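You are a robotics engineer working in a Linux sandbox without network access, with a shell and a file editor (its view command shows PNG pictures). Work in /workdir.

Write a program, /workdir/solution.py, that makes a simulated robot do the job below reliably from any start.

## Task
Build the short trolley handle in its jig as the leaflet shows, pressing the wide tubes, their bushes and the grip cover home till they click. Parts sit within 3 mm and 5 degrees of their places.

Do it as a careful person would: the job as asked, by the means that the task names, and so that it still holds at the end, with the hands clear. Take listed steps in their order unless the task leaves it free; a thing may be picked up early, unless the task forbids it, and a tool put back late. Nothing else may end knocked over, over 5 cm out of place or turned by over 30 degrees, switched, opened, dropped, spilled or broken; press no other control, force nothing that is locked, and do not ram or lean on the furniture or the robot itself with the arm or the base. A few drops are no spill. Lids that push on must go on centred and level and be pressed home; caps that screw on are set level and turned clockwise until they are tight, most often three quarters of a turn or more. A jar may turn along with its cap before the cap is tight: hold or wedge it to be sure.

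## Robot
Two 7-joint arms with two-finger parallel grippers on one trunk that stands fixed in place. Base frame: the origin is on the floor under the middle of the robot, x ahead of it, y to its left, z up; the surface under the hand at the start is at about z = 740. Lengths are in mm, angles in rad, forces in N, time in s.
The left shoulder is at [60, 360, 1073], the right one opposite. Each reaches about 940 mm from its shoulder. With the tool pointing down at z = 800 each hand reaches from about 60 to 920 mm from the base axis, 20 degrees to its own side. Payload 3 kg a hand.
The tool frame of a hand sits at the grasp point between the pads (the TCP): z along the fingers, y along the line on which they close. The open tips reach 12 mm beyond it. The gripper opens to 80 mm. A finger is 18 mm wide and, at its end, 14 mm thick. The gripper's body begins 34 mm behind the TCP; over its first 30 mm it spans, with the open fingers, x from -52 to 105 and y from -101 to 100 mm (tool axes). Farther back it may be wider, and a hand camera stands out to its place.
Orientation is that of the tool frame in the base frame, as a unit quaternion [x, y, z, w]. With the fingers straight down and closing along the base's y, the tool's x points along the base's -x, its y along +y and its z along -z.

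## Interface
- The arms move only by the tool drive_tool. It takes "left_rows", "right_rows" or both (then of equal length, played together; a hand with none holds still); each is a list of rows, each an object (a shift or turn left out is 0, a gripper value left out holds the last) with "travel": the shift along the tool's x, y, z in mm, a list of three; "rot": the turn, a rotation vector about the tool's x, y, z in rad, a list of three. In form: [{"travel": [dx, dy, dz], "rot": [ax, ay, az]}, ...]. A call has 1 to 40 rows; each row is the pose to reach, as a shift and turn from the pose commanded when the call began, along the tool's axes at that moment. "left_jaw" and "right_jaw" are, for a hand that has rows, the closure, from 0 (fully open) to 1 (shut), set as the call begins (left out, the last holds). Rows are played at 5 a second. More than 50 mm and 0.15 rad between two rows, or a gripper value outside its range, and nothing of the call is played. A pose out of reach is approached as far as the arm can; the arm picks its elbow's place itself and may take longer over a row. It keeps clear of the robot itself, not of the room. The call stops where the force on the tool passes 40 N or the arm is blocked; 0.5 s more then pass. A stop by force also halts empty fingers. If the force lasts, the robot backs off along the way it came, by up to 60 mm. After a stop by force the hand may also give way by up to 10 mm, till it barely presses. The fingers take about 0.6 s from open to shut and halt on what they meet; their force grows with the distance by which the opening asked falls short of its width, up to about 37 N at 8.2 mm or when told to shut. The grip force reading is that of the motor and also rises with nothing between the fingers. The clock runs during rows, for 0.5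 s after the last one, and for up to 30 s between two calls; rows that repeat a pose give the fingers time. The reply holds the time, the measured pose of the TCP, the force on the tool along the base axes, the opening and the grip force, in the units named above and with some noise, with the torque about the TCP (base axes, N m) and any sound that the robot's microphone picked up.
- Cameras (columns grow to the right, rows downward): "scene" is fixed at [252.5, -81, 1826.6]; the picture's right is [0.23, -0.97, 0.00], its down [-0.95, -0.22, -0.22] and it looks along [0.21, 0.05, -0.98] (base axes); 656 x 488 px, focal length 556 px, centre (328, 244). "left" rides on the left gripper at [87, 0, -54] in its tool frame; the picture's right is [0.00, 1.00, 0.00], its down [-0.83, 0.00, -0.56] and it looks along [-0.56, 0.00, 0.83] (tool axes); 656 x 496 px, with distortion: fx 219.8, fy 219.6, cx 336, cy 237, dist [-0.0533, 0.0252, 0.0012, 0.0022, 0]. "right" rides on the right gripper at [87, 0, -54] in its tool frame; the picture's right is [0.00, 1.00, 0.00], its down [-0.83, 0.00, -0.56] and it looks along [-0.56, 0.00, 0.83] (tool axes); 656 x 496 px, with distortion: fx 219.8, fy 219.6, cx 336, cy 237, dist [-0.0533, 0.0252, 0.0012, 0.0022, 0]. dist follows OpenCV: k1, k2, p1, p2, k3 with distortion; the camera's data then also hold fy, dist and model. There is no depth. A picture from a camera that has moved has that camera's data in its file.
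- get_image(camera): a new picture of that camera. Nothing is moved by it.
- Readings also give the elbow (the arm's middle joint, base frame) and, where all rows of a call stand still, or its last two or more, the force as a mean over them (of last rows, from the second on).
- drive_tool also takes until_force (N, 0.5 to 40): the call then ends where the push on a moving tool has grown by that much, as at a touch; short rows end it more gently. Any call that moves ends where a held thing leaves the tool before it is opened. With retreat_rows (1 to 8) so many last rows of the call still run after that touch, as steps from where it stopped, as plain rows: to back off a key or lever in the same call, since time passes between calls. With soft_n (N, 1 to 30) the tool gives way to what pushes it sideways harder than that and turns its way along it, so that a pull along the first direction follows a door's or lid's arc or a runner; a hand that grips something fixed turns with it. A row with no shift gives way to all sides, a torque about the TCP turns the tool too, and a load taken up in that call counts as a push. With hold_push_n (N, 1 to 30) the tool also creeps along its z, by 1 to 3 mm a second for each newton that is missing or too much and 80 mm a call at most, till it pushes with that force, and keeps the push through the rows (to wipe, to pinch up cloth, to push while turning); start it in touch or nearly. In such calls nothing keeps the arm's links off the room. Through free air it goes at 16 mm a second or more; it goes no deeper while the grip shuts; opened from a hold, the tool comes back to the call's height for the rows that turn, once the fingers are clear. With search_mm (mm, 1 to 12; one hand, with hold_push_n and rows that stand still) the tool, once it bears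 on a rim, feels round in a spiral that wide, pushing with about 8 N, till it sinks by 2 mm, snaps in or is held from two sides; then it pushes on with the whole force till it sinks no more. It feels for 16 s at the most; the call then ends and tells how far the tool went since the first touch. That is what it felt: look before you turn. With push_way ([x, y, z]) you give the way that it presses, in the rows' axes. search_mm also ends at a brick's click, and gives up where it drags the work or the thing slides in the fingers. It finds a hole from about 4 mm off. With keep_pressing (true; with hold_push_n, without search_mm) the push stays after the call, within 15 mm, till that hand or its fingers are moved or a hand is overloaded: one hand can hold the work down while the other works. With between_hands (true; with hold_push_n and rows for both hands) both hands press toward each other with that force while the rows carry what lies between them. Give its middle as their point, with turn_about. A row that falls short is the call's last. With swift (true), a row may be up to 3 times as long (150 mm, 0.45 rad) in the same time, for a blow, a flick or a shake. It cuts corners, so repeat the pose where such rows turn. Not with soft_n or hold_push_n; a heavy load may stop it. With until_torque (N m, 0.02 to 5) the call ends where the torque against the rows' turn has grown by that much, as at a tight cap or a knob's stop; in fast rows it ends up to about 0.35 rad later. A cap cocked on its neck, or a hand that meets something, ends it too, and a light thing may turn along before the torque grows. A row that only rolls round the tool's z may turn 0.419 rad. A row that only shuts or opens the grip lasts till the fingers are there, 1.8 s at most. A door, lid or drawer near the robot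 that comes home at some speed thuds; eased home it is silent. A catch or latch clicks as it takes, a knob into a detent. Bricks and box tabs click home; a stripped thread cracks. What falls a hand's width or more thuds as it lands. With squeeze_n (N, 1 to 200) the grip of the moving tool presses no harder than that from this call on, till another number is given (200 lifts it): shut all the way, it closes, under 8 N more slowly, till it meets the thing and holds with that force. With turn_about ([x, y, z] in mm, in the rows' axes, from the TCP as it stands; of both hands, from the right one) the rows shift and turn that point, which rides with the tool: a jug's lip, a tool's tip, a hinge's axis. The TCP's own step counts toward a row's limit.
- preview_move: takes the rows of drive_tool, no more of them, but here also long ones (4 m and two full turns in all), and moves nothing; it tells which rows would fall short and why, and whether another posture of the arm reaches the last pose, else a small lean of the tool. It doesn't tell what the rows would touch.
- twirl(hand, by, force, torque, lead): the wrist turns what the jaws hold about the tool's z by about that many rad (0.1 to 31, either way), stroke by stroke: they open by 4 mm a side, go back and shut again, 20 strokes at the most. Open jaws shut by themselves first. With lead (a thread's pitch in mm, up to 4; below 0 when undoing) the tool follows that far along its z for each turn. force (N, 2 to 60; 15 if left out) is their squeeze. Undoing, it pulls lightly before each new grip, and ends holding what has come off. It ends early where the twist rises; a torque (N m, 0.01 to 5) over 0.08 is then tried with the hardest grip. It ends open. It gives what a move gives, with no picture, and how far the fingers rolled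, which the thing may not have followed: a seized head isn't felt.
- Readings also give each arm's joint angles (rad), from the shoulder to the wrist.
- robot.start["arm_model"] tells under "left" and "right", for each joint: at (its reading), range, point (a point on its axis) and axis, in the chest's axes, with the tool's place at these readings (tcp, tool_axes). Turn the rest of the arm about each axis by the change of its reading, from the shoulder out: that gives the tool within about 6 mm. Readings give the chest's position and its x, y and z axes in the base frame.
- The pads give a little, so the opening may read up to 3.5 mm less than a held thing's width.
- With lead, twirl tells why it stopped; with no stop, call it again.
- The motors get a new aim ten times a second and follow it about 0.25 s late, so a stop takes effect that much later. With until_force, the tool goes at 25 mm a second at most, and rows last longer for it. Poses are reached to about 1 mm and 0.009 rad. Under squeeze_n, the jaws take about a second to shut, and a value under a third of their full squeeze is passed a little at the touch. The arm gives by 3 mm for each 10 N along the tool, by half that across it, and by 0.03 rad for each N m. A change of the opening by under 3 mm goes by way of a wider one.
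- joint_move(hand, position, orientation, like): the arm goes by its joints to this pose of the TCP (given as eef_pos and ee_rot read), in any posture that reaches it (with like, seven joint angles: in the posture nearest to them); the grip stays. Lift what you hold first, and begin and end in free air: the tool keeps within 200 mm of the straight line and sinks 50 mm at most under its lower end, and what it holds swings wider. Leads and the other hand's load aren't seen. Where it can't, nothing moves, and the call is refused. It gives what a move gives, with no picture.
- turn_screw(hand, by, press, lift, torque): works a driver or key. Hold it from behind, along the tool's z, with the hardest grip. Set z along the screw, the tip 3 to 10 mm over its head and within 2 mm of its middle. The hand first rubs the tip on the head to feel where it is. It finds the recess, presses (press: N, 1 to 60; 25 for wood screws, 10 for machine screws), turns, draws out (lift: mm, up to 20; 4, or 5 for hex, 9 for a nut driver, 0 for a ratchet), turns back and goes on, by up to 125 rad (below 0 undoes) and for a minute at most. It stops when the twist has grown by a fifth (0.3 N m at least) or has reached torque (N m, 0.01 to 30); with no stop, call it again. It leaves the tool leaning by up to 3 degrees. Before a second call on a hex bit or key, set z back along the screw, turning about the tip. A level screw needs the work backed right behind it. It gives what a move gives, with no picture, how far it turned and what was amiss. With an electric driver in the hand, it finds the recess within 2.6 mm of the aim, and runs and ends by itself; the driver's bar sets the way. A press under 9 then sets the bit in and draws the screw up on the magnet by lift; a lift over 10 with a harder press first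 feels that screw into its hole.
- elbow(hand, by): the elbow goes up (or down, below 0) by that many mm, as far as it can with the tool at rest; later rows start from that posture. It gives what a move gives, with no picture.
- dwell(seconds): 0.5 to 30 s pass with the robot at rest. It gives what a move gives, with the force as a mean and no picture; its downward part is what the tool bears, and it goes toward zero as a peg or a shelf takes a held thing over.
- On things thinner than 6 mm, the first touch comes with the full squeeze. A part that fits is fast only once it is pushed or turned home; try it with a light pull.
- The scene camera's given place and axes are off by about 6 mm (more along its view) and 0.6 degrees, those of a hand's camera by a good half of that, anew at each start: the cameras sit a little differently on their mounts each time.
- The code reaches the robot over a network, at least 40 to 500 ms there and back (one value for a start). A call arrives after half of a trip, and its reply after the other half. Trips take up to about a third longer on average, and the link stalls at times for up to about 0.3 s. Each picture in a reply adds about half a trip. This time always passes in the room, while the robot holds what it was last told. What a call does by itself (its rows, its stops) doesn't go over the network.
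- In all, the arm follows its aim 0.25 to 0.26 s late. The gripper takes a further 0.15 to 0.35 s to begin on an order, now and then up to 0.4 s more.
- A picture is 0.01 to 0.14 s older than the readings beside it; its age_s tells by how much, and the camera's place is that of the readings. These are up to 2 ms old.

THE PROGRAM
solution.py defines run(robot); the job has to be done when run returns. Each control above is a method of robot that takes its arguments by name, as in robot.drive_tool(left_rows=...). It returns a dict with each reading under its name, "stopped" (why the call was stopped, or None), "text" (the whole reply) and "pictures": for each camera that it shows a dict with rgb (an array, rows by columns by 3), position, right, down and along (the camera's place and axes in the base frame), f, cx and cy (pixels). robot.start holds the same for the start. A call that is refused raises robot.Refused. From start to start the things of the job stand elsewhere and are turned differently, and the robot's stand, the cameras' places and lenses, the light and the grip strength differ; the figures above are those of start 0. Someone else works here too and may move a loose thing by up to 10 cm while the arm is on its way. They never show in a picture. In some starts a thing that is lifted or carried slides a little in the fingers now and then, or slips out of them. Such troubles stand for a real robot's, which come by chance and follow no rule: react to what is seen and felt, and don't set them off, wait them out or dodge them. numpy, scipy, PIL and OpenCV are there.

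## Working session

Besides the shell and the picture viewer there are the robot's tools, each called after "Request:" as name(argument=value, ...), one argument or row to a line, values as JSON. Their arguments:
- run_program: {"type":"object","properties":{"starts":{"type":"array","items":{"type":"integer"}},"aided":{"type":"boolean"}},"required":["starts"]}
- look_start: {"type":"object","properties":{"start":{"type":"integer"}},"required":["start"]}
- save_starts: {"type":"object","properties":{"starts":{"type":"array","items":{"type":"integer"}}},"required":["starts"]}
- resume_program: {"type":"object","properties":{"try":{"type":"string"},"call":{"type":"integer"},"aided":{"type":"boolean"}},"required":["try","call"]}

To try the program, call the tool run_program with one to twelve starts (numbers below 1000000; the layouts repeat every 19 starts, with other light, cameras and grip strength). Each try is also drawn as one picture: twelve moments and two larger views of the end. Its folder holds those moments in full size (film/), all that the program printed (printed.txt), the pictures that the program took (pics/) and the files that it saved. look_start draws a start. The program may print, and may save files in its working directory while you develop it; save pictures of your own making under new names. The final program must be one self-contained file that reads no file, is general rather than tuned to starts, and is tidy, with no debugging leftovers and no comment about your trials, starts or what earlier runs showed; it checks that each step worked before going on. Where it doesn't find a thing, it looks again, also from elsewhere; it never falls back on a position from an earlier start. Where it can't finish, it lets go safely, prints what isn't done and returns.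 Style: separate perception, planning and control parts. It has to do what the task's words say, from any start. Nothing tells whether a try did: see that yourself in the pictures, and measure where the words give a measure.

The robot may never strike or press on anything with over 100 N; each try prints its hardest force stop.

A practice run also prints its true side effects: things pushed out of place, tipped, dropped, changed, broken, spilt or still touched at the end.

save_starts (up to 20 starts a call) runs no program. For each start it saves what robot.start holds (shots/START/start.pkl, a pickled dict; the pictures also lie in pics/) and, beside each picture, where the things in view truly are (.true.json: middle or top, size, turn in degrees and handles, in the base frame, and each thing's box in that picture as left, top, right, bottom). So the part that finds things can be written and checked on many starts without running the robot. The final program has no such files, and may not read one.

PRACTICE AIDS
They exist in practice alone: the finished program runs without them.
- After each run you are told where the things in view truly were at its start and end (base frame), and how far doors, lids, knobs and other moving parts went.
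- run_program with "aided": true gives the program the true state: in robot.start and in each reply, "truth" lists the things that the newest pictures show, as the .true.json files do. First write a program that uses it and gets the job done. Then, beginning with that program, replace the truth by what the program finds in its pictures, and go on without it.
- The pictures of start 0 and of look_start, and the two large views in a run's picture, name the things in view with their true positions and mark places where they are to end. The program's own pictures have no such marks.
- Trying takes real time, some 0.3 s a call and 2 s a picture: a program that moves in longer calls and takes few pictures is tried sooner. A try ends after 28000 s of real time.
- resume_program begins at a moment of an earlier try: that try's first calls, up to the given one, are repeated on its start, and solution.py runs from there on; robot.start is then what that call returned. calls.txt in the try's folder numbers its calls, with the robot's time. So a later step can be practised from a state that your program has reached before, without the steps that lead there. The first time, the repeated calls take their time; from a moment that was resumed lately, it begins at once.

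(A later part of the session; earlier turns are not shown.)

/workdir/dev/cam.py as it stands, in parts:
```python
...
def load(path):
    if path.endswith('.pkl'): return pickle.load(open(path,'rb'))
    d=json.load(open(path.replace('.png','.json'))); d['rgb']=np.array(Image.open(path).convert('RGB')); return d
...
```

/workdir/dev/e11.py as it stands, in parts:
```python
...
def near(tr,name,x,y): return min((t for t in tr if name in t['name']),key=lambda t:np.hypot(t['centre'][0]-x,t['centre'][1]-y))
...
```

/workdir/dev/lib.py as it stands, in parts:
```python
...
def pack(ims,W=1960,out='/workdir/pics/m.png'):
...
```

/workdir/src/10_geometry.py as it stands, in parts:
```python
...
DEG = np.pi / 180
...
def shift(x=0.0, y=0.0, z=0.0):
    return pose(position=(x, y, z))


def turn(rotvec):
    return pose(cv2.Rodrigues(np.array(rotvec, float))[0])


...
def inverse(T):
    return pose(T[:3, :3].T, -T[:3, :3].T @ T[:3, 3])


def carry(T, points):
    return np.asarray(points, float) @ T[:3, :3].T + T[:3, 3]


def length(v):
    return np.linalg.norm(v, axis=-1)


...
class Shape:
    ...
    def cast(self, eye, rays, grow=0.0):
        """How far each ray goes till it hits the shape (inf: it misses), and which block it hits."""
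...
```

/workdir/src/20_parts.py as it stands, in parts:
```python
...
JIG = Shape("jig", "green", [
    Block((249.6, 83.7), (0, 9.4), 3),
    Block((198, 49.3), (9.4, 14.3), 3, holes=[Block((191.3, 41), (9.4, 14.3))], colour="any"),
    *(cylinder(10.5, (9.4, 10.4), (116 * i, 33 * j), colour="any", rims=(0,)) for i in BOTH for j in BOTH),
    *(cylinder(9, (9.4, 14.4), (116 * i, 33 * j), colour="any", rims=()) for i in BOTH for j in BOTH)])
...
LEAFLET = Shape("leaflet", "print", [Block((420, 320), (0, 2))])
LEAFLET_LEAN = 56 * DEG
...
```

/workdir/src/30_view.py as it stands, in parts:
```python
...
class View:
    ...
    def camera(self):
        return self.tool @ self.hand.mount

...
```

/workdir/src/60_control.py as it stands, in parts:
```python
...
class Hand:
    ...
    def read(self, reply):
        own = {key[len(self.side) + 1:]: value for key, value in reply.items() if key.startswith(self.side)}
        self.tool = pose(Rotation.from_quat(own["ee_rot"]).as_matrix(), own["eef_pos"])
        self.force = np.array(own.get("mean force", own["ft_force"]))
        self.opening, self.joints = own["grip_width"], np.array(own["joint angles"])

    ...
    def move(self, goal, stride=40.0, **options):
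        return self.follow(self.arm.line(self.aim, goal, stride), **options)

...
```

View /workdir/pics/m.png

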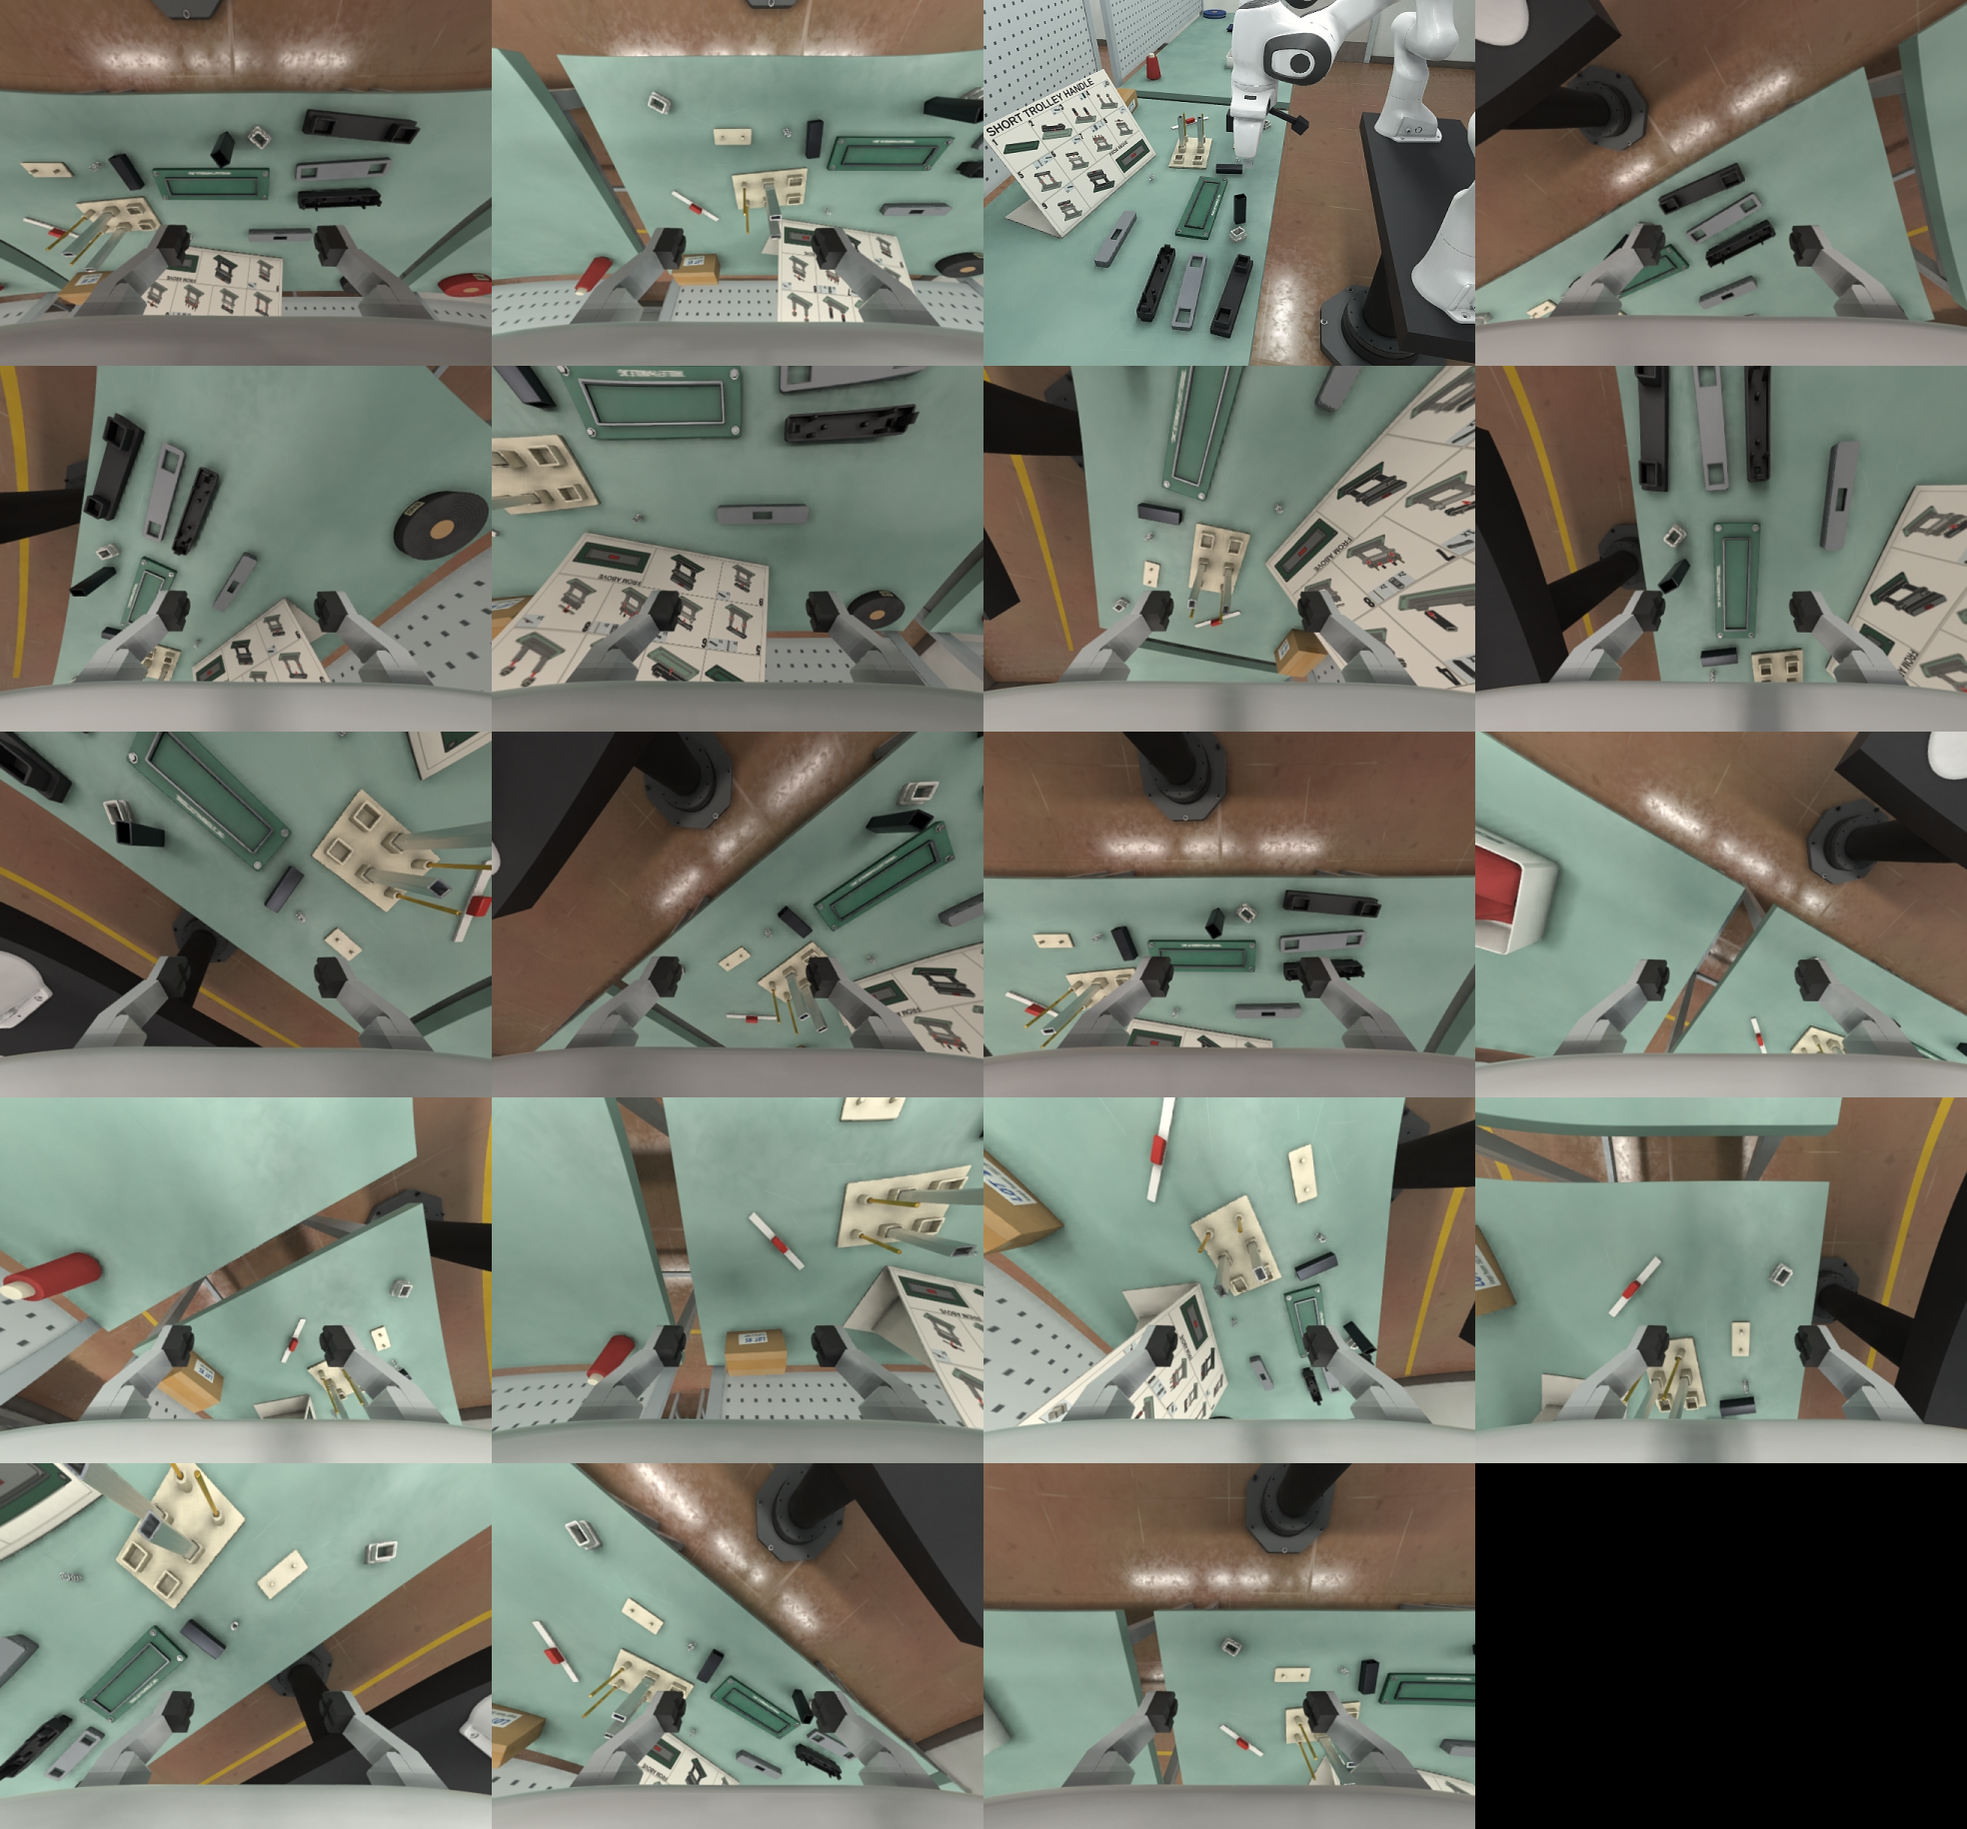

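```bash
cd /workdir && python - <<'E'
import glob,numpy as np,cv2
from PIL import Image
ims=[]
for s in range(19):
    fs=sorted(glob.glob(f'keep/sv/{s}/pics/*_right.png'))
    im=np.array(Image.open(fs[5]).convert('RGB'))[:420]
    im=cv2.resize(im,(492,315),interpolation=cv2.INTER_AREA); cv2.putText(im,str(s),(5,20),0,.7,(255,255,0),2); ims.append(im)
while len(ims)%4: ims.append(ims[0]*0)
Image.fromarray(np.vstack([np.hstack(ims[i:i+4]) for i in range(0,len(ims),4)])).save('pics/m.png')
E
```

```text
(no output)
```

View /workdir/pics/m.png

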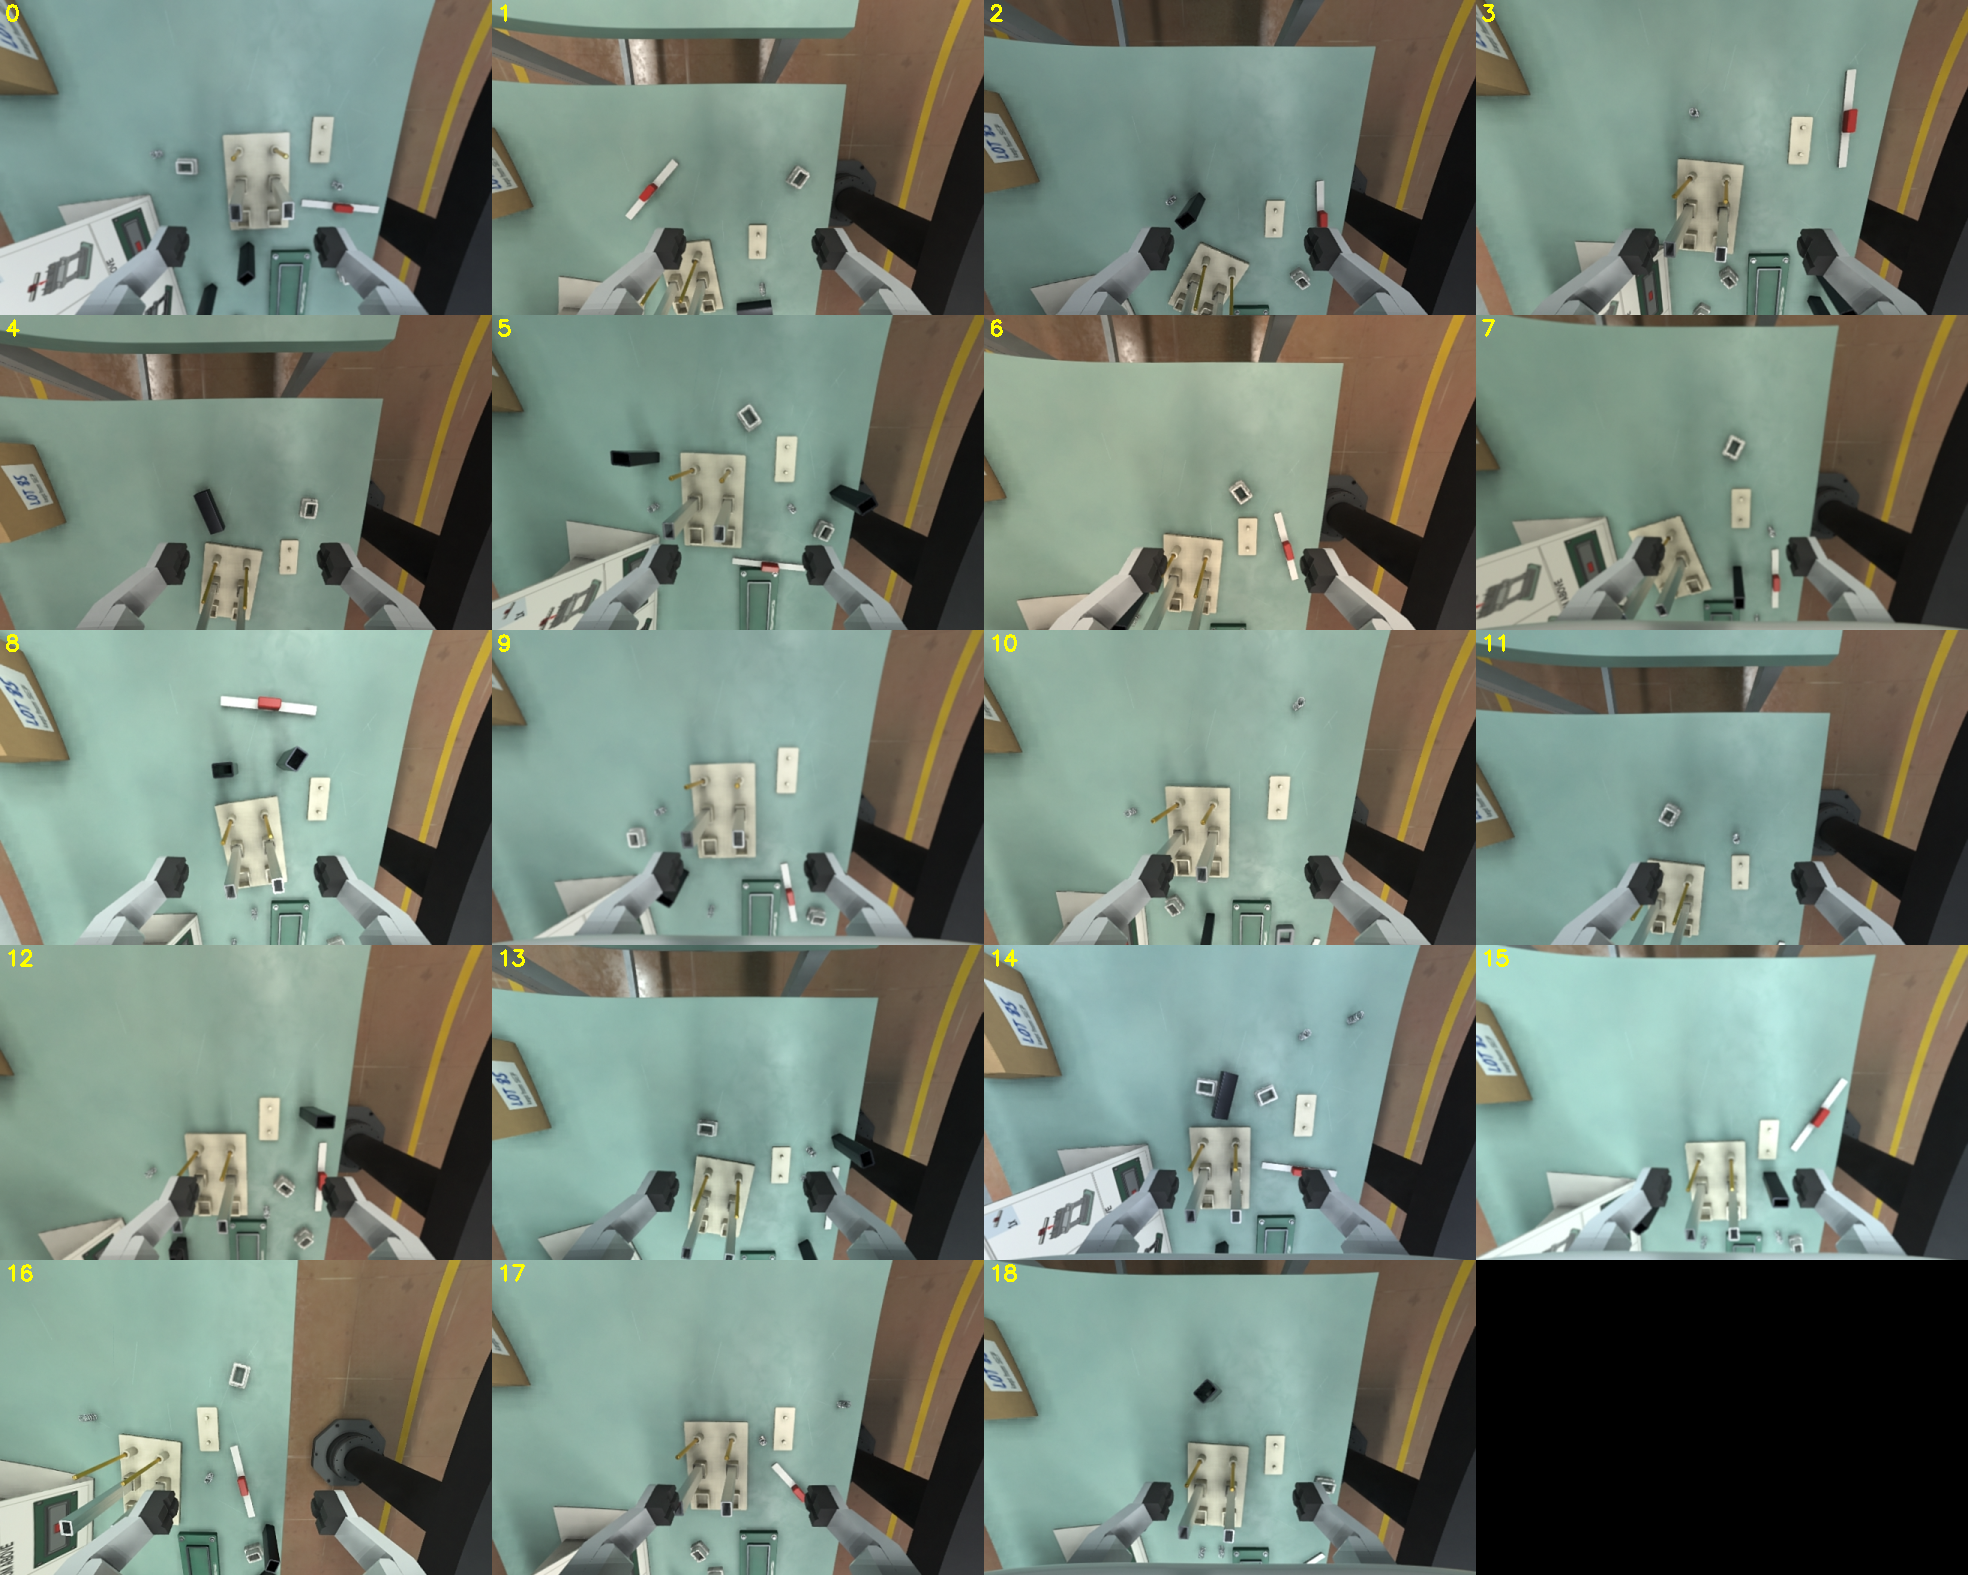

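```bash
cd /workdir && head -12 runs/015_start0/calls.txt | cut -c1-150; ls keep/sv/0/pics | grep png | tr '\n' ' '; python - <<'E'
import pickle
log=pickle.load(open('/workdir/keep/sv/0/rec.pkl','rb'))
print([(k,n) for k,(n,kw,r) in enumerate(log) if n=='get_image'])
r=log[5][2]; print(r.keys(), r['pictures'], r['text'][:600])
r=log[4][2]; print(r.keys(), r['text'][:1500])
E
```

```text
1 1.8 s drive_tool
2 5.3 s drive_tool
3 7.2 s drive_tool
4 8.3 s drive_tool
5 8.7 s get_image
6 11.4 s drive_tool
7 12.6 s drive_tool
8 13.0 s get_image
9 16.0 s drive_tool
10 17.2 s drive_tool
11 17.6 s get_image
12 20.8 s drive_tool
000_left.png 000_right.png 000_scene.png 006_left.png 010_left.png 014_left.png 017_left.png 022_left.png 025_left.png 029_left.png 033_left.png 038_right.png 042_right.png 045_right.png 049_right.png 053_right.png 057_right.png 061_right.png 064_right.png [(5, 'get_image'), (8, 'get_image'), (11, 'get_image'), (14, 'get_image'), (17, 'get_image'), (20, 'get_image'), (23, 'get_image'), (26, 'get_image'), (30, 'get_image'), (33, 'get_image'), (36, 'get_image'), (39, 'get_image'), (42, 'get_image'), (45, 'get_image'), (48, 'get_image'), (51, 'get_image')]
dict_keys(['stopped', 'text', 'taken', 'truth', 'pictures']) {'left': {'position': array([ 410.8,  593.2, 1071.9]), 'right': array([ 0.5008,  0.8655, -0.001 ]), 'down': array([ 0.8176, -0.4727,  0.3287]), 'along': array([ 0.2841, -0.1655, -0.9444]), 'f': 219.8, 'cx': 336.0, 'cy': 237.0, 'fy': 219.6, 'dist': array([-0.0533,  0.0252,  0.0012,  0.0022,  0.    ]), 'model': 'radial', 'age_s': 0.047}} taken
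dict_keys(['stopped', 'text', 'clock', 'left_eef_pos', 'left_ee_rot', 'left_ft_force', 'left_mean force', 'left_torque', 'left_grip_width', 'left_grasp_force', 'left_joint angles', 'left_elbow', 'right_eef_pos', 'right_ee_rot', 'right_ft_force', 'right_mean force', 'right_torque', 'right_grip_width', 'right_grasp_force', 'right_joint angles', 'right_elbow', "left joints allow a turn about the tool's z of", 'chest position', 'chest axes', 'truth', 'pictures']) clock: 8.3
left_eef_pos: [471.8, 559.2, 998.9]
left_ee_rot: [0.257, 0.958, 0.034, -0.126]
left_ft_force: [-0.4, 0.2, 0.0]
left_mean force: [-0.13, 0.03, 0.03]
left_torque: [-0.01, 0.0, 0.01]
left_grip_width: 80.1
left_grasp_force: 0.1
left_joint angles: [0.049, -0.096, -0.424, 2.344, -0.278, 1.068, -0.738]
left_elbow: [104.8, 392.3, 1391.3]
right_eef_pos: [360.5, -517.7, 1038.9]
right_ee_rot: [0.0, 1.0, 0.0, 0.0]
right_ft_force: [-0.8, 0.7, -0.3]
right_mean force: [0.11, -0.14, -0.04]
right_torque: [-0.01, -0.01, -0.01]
right_grip_width: 79.9
right_grasp_force: 0.1
right_joint angles: [-0.25, -0.642, -0.229, 2.749, -0.159, 1.03, -0.353]
right_elbow: [-63.3, -346.8, 1375.8]
left joints allow a turn about the tool's z of: [2.967, -2.793]
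chest position: [0.0, -0.0, 1073.1]
chest axes: [[1.0, 0.0, 0.0], [0.0, 1.0, 0.0], [0.0, 0.0, 1.0]]
```

```bash
cd /workdir && python - <<'E'
import pickle,glob,os,shutil
for s in range(19):
    d=f'keep/sv/{s}'; log=pickle.load(open(d+'/rec.pkl','rb'))
    fs=[f for f in sorted(glob.glob(d+'/pics/*.png')) if '/000_' not in f]
    ks=[(k,kw['camera']) for k,(n,kw,r) in enumerate(log) if n=='get_image']
    assert len(fs)==len(ks)
    for f,(k,c) in zip(fs,ks): assert c in f; shutil.move(f,f'{d}/v_{k:04d}_{c}.png')
    for c in('left','right','scene'): shutil.move(f'{d}/pics/000_{c}.png',f'{d}/v_0000_{c}.png')
    shutil.rmtree(d+'/pics')
E
sed -i "s#{d}/pics/{k:03d}_{c}.png#{d}/v_{k:04d}_{c}.png#" dev/lib.py && python dev/t5.py
```

```text
0 l 5 [0.25 0.67 5.07] [ 0.17  0.02 -0.04] jig [0.12 0.19] -0.11 err [0.56 0.63 0.31] [0.2  0.19] 0.87 0.2
0 r 5 [0.07 1.41 0.26] [ 0.33  0.32 -0.2 ] jig [-0.7   0.24] 0.0 err [0.61 0.68 0.31] [0.2  0.21] 0.78 0.4
    [('webbing roll', [995.0, 500.0, 753.0], [140.0, 136.0, 26.0], -94.0), ('leaflet', [883.0, -30.0, 873.0], [420.0, 193.0, 265.0], -83.0), ('sample box', [995.0, -500.0, 775.0], [150.0, 95.0, 70.0], -86.0)]
1 l 6 [ 0.6  -0.73 -1.3 ] [-0.34 -0.29  0.06] jig [-0.1  -0.76] -0.11 err [0.32 0.38 0.14] [0.13 0.09] 0.76 0.3
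1 r 2 [-2.11 -3.65  4.29] [-0.14 -0.23 -0.03] jig [-2.82  0.42] -0.15 err [1.62 1.51 1.39] [0.96 1.56] 0.9 0.4
    [('wide tube', [599.0, 22.0, 750.0], [28.0, 20.0, 80.0], -82.0), ('webbing roll', [1095.0, 700.0, 753.0], [140.0, 136.0, 26.0], -94.0), ('leaflet', [988.0, 163.0, 873.0], [420.0, 193.0, 265.0], -103.0), ('thread cone', [1095.0, -680.0, 797.0], [62.0, 59.0, 115.0], -94.0)]
2 l 6 [ 3.58 -1.41 -3.58] [ 0.27 -0.48 -0.1 ] jig [0.5 0.1] -0.02 err [0.35 0.35 0.17] [0.16 0.1 ] 0.81 0.3
2 r 3 [-1.45  0.55  5.99] [-0.32  0.19 -0.27] jig [ 0.11 -0.21] 0.06 err [0.94 1.27 0.54] [0.37 0.66] 0.79 0.4
    [('webbing roll', [1045.0, 650.0, 753.0], [140.0, 136.0, 26.0], -94.0), ('leaflet', [940.0, 152.0, 873.0], [420.0, 193.0, 265.0], -79.0), ('thread cone', [1045.0, -730.0, 797.0], [62.0, 59.0, 115.0], -94.0), ('sample box', [1045.0, -350.0, 775.0], [150.0, 95.0, 70.0], -86.0)]
3 l 5 [1.45 0.47 3.19] [-0.35  0.25 -0.25] jig [ 0.43 -0.3 ] -0.03 err [0.57 0.63 0.29] [0.19 0.19] 0.89 0.2
3 r 5 [-0.49  2.77 10.  ] [0.29 0.07 0.06] jig [-0.7  -0.12] 0.05 err [0.52 0.57 0.28] [0.19 0.18] 0.92 0.5
    [('webbing roll', [995.0, 500.0, 753.0], [140.0, 136.0, 26.0], -94.0), ('leaflet', [849.0, 61.0, 873.0], [420.0, 193.0, 265.0], -92.0), ('sample box', [995.0, -500.0, 775.0], [150.0, 95.0, 70.0], -86.0)]
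4 l 6 [-0.11 -0.09 -6.81] [-0.36  0.09  0.23] jig [ 0.43 -0.23] -0.15 err [0.38 0.39 0.18] [0.14 0.1 ] 0.8 0.3
4 r 2 [-0.39  0.01  3.5 ] [0.02 0.03 0.  ] jig [ 0.06 -0.28] 0.04 err [1.42 1.97 1.79] [0.79 1.44] 0.77 0.4
    [('wide tube', [697.0, -254.0, 750.0], [28.0, 20.0, 80.0], 19.0), ('leaflet', [913.0, 306.0, 873.0], [420.0, 193.0, 265.0], -89.0), ('thread cone', [1045.0, -680.0, 797.0], [62.0, 59.0, 115.0], -94.0), ('sample box', [1045.0, -300.0, 775.0], [150.0, 95.0, 70.0], -86.0)]
5 l 6 [ 2.11 -0.21 -0.49] [ 0.21 -0.11 -0.22] jig [-0.  -0.5] 0.02 err [0.39 0.55 0.24] [0.19 0.21] 0.77 0.3
5 r 6 [ 0.72 -3.38 -2.22] [-0.24  0.03 -0.18] jig [-0.67 -0.25] -0.07 err [0.43 0.56 0.26] [0.19 0.21] 0.79 0.5
    [('webbing roll', [1045.0, 500.0, 753.0], [140.0, 136.0, 26.0], -94.0), ('leaflet', [919.0, -6.0, 873.0], [420.0, 193.0, 265.0], -99.0), ('sample box', [1045.0, -500.0, 775.0], [150.0, 95.0, 70.0], -86.0)]
6 l 6 [-11.64  -7.44  -1.64] [-0.15  0.64 -0.07] jig [2.04 4.47] -0.0 err [0.4  0.54 0.19] [0.22 0.13] 0.61 0.3
6 r 3 [ 1.   -3.46  8.79] [-0.37  0.21 -0.28] jig [-0.93 -0.38] -0.1 err [0.87 1.22 0.49] [0.37 0.78] 0.87 0.5
    [('webbing roll', [1095.0, 650.0, 753.0], [140.0, 136.0, 26.0], -94.0), ('leaflet', [983.0, 155.0, 873.0], [420.0, 193.0, 265.0], -87.0), ('thread cone', [1095.0, -730.0, 797.0], [62.0, 59.0, 115.0], -94.0)]
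7 l 6 [-0.79 -1.99 -6.8 ] [-0.09 -0.37 -0.03] jig [-0.13 -0.27] -0.14 err [0.33 0.48 0.15] [0.16 0.12] 0.75 0.3
7 r 3 [ 1.57  0.8  -1.18] [-0.58 -0.13 -0.08] jig [-0.51  0.59] 0.07 err [1.12 1.49 0.47] [0.38 0.67] 0.73 0.5
    [('wide tube', [529.0, 126.0, 750.0], [28.0, 20.0, 80.0], 83.0), ('webbing roll', [1095.0, 600.0, 753.0], [140.0, 136.0, 26.0], -94.0), ('leaflet', [950.0, -19.0, 873.0], [420.0, 193.0, 265.0], -87.0)]
8 l 6 [ 4.02 -0.52 -5.88] [ 0.09 -0.11  0.26] jig [ 0.15 -0.15] 0.1 err [0.67 0.62 0.31] [0.2  0.19] 0.9 0.3
8 r 3 [1.   1.14 0.53] [0.1  0.05 0.46] jig [-1.16  0.41] 0.21 err [0.98 0.98 0.55] [0.36 0.3 ] 0.88 0.4
    [('webbing roll', [995.0, 550.0, 753.0], [140.0, 136.0, 26.0], -94.0), ('leaflet', [832.0, 173.0, 873.0], [420.0, 193.0, 265.0], -88.0), ('sample box', [995.0, -450.0, 775.0], [150.0, 95.0, 70.0], -86.0)]
9 l 6 [ 2.27  0.55 -5.23] [-0.05 -0.73 -0.23] jig [ 0.1  -0.34] -0.02 err [0.4  0.59 0.26] [0.19 0.21] 0.76 0.3
9 r 6 [-1.62  2.26 -2.47] [ 0.22  0.21 -0.19] jig [-0.41 -0.45] -0.07 err [0.42 0.57 0.24] [0.18 0.21] 0.74 0.6
    [('webbing roll', [1045.0, 500.0, 753.0], [140.0, 136.0, 26.0], -94.0), ('leaflet', [924.0, 84.0, 873.0], [420.0, 193.0, 265.0], -85.0), ('sample box', [1045.0, -500.0, 775.0], [150.0, 95.0, 70.0], -86.0)]
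10 l 6 [0.85 0.59 2.5 ] [-0.29 -0.3  -0.25] jig [0.13 0.12] 0.04 err [0.34 0.53 0.22] [0.15 0.15] 0.85 0.3
10 r 3 [-2.62  2.45  6.2 ] [-0.15  0.05 -0.48] jig [-0.71 -0.39] -0.0 err [0.95 1.03 0.31] [0.27 0.32] 0.87 0.4
    [('webbing roll', [1045.0, 550.0, 753.0], [140.0, 136.0, 26.0], -94.0), ('leaflet', [929.0, 124.0, 873.0], [420.0, 193.0, 265.0], -93.0), ('sample box', [1045.0, -450.0, 775.0], [150.0, 95.0, 70.0], -86.0)]
11 l 6 [-1.15 -0.36  4.3 ] [-0.09  0.02  0.06] jig [ 0.41 -0.06] 0.1 err [0.38 0.37 0.15] [0.14 0.11] 0.7 0.3
11 r 2 [ 0.25 -4.87  6.16] [-0.24  0.04  0.04] jig [-1.53  0.23] 0.08 err [1.47 1.54 1.38] [0.9  1.47] 0.86 0.4
    [('leaflet', [981.0, 289.0, 873.0], [420.0, 193.0, 265.0], -80.0), ('thread cone', [1095.0, -680.0, 797.0], [62.0, 59.0, 115.0], -94.0)]
12 l 6 [-0.76  2.11 -2.07] [ 0.13 -0.01  0.03] jig [0.2 0.1] -0.06 err [0.33 0.61 0.18] [0.16 0.17] 0.83 0.3
12 r 3 [-5.34 -5.17 -0.09] [-0.07 -0.03 -0.29] jig [-0.72 -0.15] -0.1 err [1.01 1.27 0.34] [0.33 0.43] 0.74 0.5
    [('webbing roll', [1095.0, 550.0, 753.0], [140.0, 136.0, 26.0], -94.0), ('leaflet', [970.0, 150.0, 873.0], [420.0, 193.0, 265.0], -79.0)]
13 l 6 [ 5.78  0.02 -6.4 ] [ 0.06 -0.22  0.12] jig [ 0.15 -0.09] 0.03 err [0.39 0.36 0.17] [0.16 0.11] 0.71 0.3
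13 r 3 [1.77 0.13 2.8 ] [-0.15  0.22 -0.34] jig [0.18 0.23] 0.19 err [0.92 1.21 0.54] [0.38 0.65] 0.75 0.5
    [('webbing roll', [1045.0, 650.0, 753.0], [140.0, 136.0, 26.0], -94.0), ('leaflet', [939.0, 158.0, 873.0], [420.0, 193.0, 265.0], -75.0), ('thread cone', [1045.0, -730.0, 797.0], [62.0, 59.0, 115.0], -94.0)]
14 l 6 [0.86 2.19 1.75] [-0.   -0.16 -0.32] jig [0.65 0.2 ] 0.06 err [0.63 0.58 0.28] [0.2  0.18] 0.9 0.3
14 r 3 [-0.99  1.01 -3.65] [ 0.08  0.02 -0.03] jig [-0.84  0.68] 0.06 err [1.03 1.05 0.62] [0.39 0.32] 0.86 0.4
    [('wide tube', [644.0, -340.0, 755.0], [28.0, 20.0, 80.0], 166.0), ('webbing roll', [995.0, 550.0, 753.0], [140.0, 136.0, 26.0], -94.0), ('leaflet', [880.0, -30.0, 873.0], [420.0, 193.0, 265.0], -86.0), ('sample box', [995.0, -450.0, 775.0], [150.0, 95.0, 70.0], -86.0)]
15 l 6 [ 1.54 -0.33 -3.44] [-0.36 -0.27  0.08] jig [-0.01  0.04] -0.03 err [0.36 0.41 0.18] [0.16 0.13] 0.76 0.3
15 r 3 [-1.48  1.17 -1.54] [-0.22 -0.27 -0.29] jig [-0.17 -0.01] 0.13 err [1.07 1.23 0.44] [0.38 0.53] 0.72 0.5
    [('webbing roll', [1045.0, 600.0, 753.0], [140.0, 136.0, 26.0], -94.0), ('leaflet', [929.0, 40.0, 873.0], [420.0, 193.0, 265.0], -95.0), ('sample box', [1045.0, -400.0, 775.0], [150.0, 95.0, 70.0], -86.0)]
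16 l 5 [-1.44 -4.72  5.7 ] [-0.24  0.02  0.01] jig [3.67 2.71] 0.15 err [0.35 0.6  0.19] [0.22 0.26] 0.67 0.2
16 r 2 [ 2.86 -1.93  4.66] [0.53 0.31 0.2 ] jig [-5.19  2.33] 0.15 err [1.33 1.66 0.75] [0.83 1.71] 0.67 0.4
    [('leaflet', [1079.0, -23.0, 873.0], [420.0, 193.0, 265.0], -105.0)]
17 l 6 [ 0.56 -2.97  3.95] [0.03 0.3  0.22] jig [0.39 0.31] -0.13 err [0.37 0.59 0.24] [0.17 0.17] 0.72 0.3
17 r 3 [1.34 1.83 2.54] [-0.05  0.11 -0.2 ] jig [-0.53 -0.34] 0.05 err [0.97 1.07 0.33] [0.27 0.31] 0.86 0.5
    [('webbing roll', [1045.0, 550.0, 753.0], [140.0, 136.0, 26.0], -94.0), ('leaflet', [942.0, 83.0, 873.0], [420.0, 193.0, 265.0], -94.0), ('sample box', [1045.0, -450.0, 775.0], [150.0, 95.0, 70.0], -86.0)]
18 l 6 [ 1.4   1.1  -6.52] [ 0.28  0.32 -0.14] jig [0.02 0.11] -0.03 err [0.34 0.5  0.2 ] [0.16 0.13] 0.82 0.3
18 r 3 [ 2.47  0.17 -2.34] [-0.22 -0.1  -0.23] jig [-0.39 -0.59] 0.1 err [1.   1.19 0.44] [0.35 0.49] 0.82 0.5
    [('webbing roll', [1045.0, 600.0, 753.0], [140.0, 136.0, 26.0], -94.0), ('leaflet', [914.0, 125.0, 873.0], [420.0, 193.0, 265.0], -84.0), ('sample box', [1045.0, -400.0, 775.0], [150.0, 95.0, 70.0], -86.0)]
```

```bash
cd /workdir && cat > dev/t6.py <<'E'
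exec(open('/workdir/dev/lib.py').read())
cal=pickle.load(open('keep/cal0.pkl','rb'))
data={}
rng=np.random.default_rng(0)
for s in range(19):
    if s in(6,16): continue
    H,views=load_views(f'keep/sv/{s}'); mounts,J,tt=cal[s]
    for k in H: H[k].mount=mounts[k]
    things=[(JIG,J)]+[(SHAPES[t['name']],true_pose(t)) for t in tt if t['name'] in SHAPES and t['tilt']<3 and t['name']!='leaflet']
    lf=[t for t in tt if t['name']=='leaflet'][0]
    things.append((LEAFLET,shift(*lf['centre'])@turn(Z*lf['yaw']*DEG)@turn(X*LEAFLET_LEAN)))
    rays={}
    for v in views:
        if v.hand.side not in rays: rays[v.hand.side]=v.rays(np.mgrid[:290,:656][::-1].reshape(2,-1).T)
        R=rays[v.hand.side]@v.camera[:3,:3].T; eye=v.camera[:3,3]
        d=(740-eye[2])/R[:,2]; P=eye+R*d[:,None]
        on=(d>0)&(P[:,0]>J[0,3]-150)&(P[:,0]<J[0,3]+300)&(abs(P[:,1]-J[1,3])<520)
        depth=np.where(d>0,d,1e9); names=['off','table']; lab=on.astype(int)
        for sh,T in things:
            c=carry(T,sh.centre)-eye; near=np.flatnonzero(length(np.cross(R,c))/length(R)<length(sh.size)/2)
            dd,w=sh.cast(carry(inverse(T),eye),R[near]@T[:3,:3]); hit=dd<depth[near]
            for k,b in enumerate(sh.blocks):
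                n=sh.name+':'+(b.colour or sh.colour)
                if n not in names: names.append(n)
                lab[near[hit&(w==k)]]=names.index(n)
            depth[near[hit]]=dd[hit]
        lab=lab.reshape(290,656); rng_=(depth*length(R)).reshape(290,656)
        if (lab==1).sum()<5000: continue
        lg=np.log(cv2.GaussianBlur(v.rgb[:290],(0,0),.6)+12); f=np.dstack([lg.mean(2),lg[...,0]-lg[...,1],lg[...,2]-lg[...,1]])
        t=np.median(f[lab==1],0); data.setdefault('T',[]).append(t[None]); f=f-t
        for i,n in enumerate(names):
            m=(lab==i)
            if 'coil' not in n and 'brass' not in n: m=ndimage.binary_erosion(m)
            m&=(rng_<520)|(i==0); a=f[m]
            data.setdefault(n,[]).append(a[rng.permutation(len(a))[:max(len(a)//50,300)]])
data={k:np.vstack(a) for k,a in data.items()}; pickle.dump(data,open('keep/col.pkl','wb'))
ims=[]
for n,a in data.items():
    print(f'{n:22s}',len(a),*[np.percentile(a[:,i],[2,16,50,84,98]) for i in range(3)])
    if n=='T': continue
    h1=np.histogram2d(-a[:,0],a[:,1],(160,120),((-1,2.2),(-.8,.8)))[0]; h2=np.histogram2d(-a[:,2],a[:,1],(160,120),((-.5,1.1),(-.8,.8)))[0]
    im=np.hstack([(h/h.max())**.35*255 for h in(h1,h2)]); im=np.dstack([im]*3); im[50,:,0]=200; im[:,60,0]=200; im[:,180,0]=200; im[:,0]=255
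    ims.append(label(cv2.resize(im.astype(np.uint8),None,fx=2,fy=2),n))
pack(ims)
E
python dev/t6.py
```

```text
T                      261 [4.85 4.96 5.09 5.19 5.3 ] [-0.24 -0.22 -0.19 -0.15 -0.08] [-0.15 -0.09 -0.06 -0.03 -0.  ]
off                    524674 [-1.66 -0.77 -0.33  0.02  0.13] [-0.03 -0.01  0.16  0.39  0.43] [-0.18 -0.13 -0.01  0.01  0.08]
table                  283858 [-0.35 -0.1   0.    0.05  0.11] [-0.02 -0.01 -0.    0.01  0.03] [-0.01 -0.01  0.    0.01  0.01]
jig:green              50044 [-1.02 -0.54 -0.4  -0.27  0.04] [-0.27 -0.21 -0.13 -0.07  0.06] [-0.1  -0.08 -0.05 -0.03  0.01]
jig:any                43021 [-1.19 -0.89 -0.43  0.01  0.28] [-0.16 -0.04  0.08  0.12  0.15] [-0.04  0.02  0.05  0.07  0.09]
foot bracket:black     33866 [-2.15 -1.51 -1.01 -0.72 -0.58] [-0.    0.08  0.15  0.17  0.19] [0.   0.05 0.07 0.08 0.11]
top bezel:grey         32697 [-1.03 -0.55 -0.09  0.    0.06] [0.02 0.1  0.13 0.14 0.15] [0.02 0.07 0.08 0.09 0.1 ]
grip shell:black       30773 [-2.06 -1.51 -1.11 -0.81 -0.63] [0.01 0.08 0.15 0.16 0.18] [0.01 0.04 0.06 0.08 0.11]
button bar:white       32262 [-0.42  0.17  0.35  0.41  0.47] [0.08 0.15 0.17 0.18 0.22] [-0.    0.03  0.04  0.04  0.05]
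button bar:red         24538 [-1.11 -0.83 -0.5  -0.34 -0.11] [0.41 0.73 0.98 1.11 1.19] [-0.04 -0.01  0.01  0.03  0.04]
narrow tube:steel      27821 [-0.94 -0.28 -0.11  0.    0.27] [0.   0.07 0.15 0.18 0.19] [-0.07 -0.06 -0.04  0.03  0.09]
push rod:brass         21948 [-0.65 -0.5  -0.31 -0.08  0.2 ] [0.06 0.19 0.26 0.31 0.36] [-0.71 -0.57 -0.35 -0.16 -0.05]
return spring:coil     25839 [-0.58 -0.31 -0.13  0.03  0.18] [0.01 0.05 0.09 0.12 0.15] [0.01 0.02 0.04 0.06 0.07]
grip cover:grey        28094 [-0.85 -0.51 -0.11 -0.05  0.  ] [0.03 0.09 0.13 0.14 0.15] [0.03 0.06 0.08 0.09 0.09]
wide tube:black        37432 [-2.46 -1.6  -1.31 -0.92 -0.47] [-0.1  -0.06 -0.02  0.08  0.2 ] [-0.01  0.01  0.04  0.09  0.15]
guide bush:white       43742 [-0.65 -0.32 -0.03  0.22  0.36] [0.07 0.12 0.15 0.16 0.18] [-0.01  0.01  0.02  0.03  0.04]
spring stand:beige     30313 [-0.23  0.18  0.3   0.36  0.42] [0.13 0.18 0.19 0.2  0.22] [-0.08 -0.05 -0.04 -0.03  0.  ]
tube stand:beige       41827 [-0.53 -0.14  0.15  0.27  0.34] [0.13 0.18 0.19 0.2  0.21] [-0.12 -0.07 -0.05 -0.04 -0.03]
leaflet:print          59133 [-0.95 -0.46  0.18  0.3   0.36] [-0.14  0.14  0.17  0.18  0.19] [-0.1   0.    0.01  0.02  0.05]
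```

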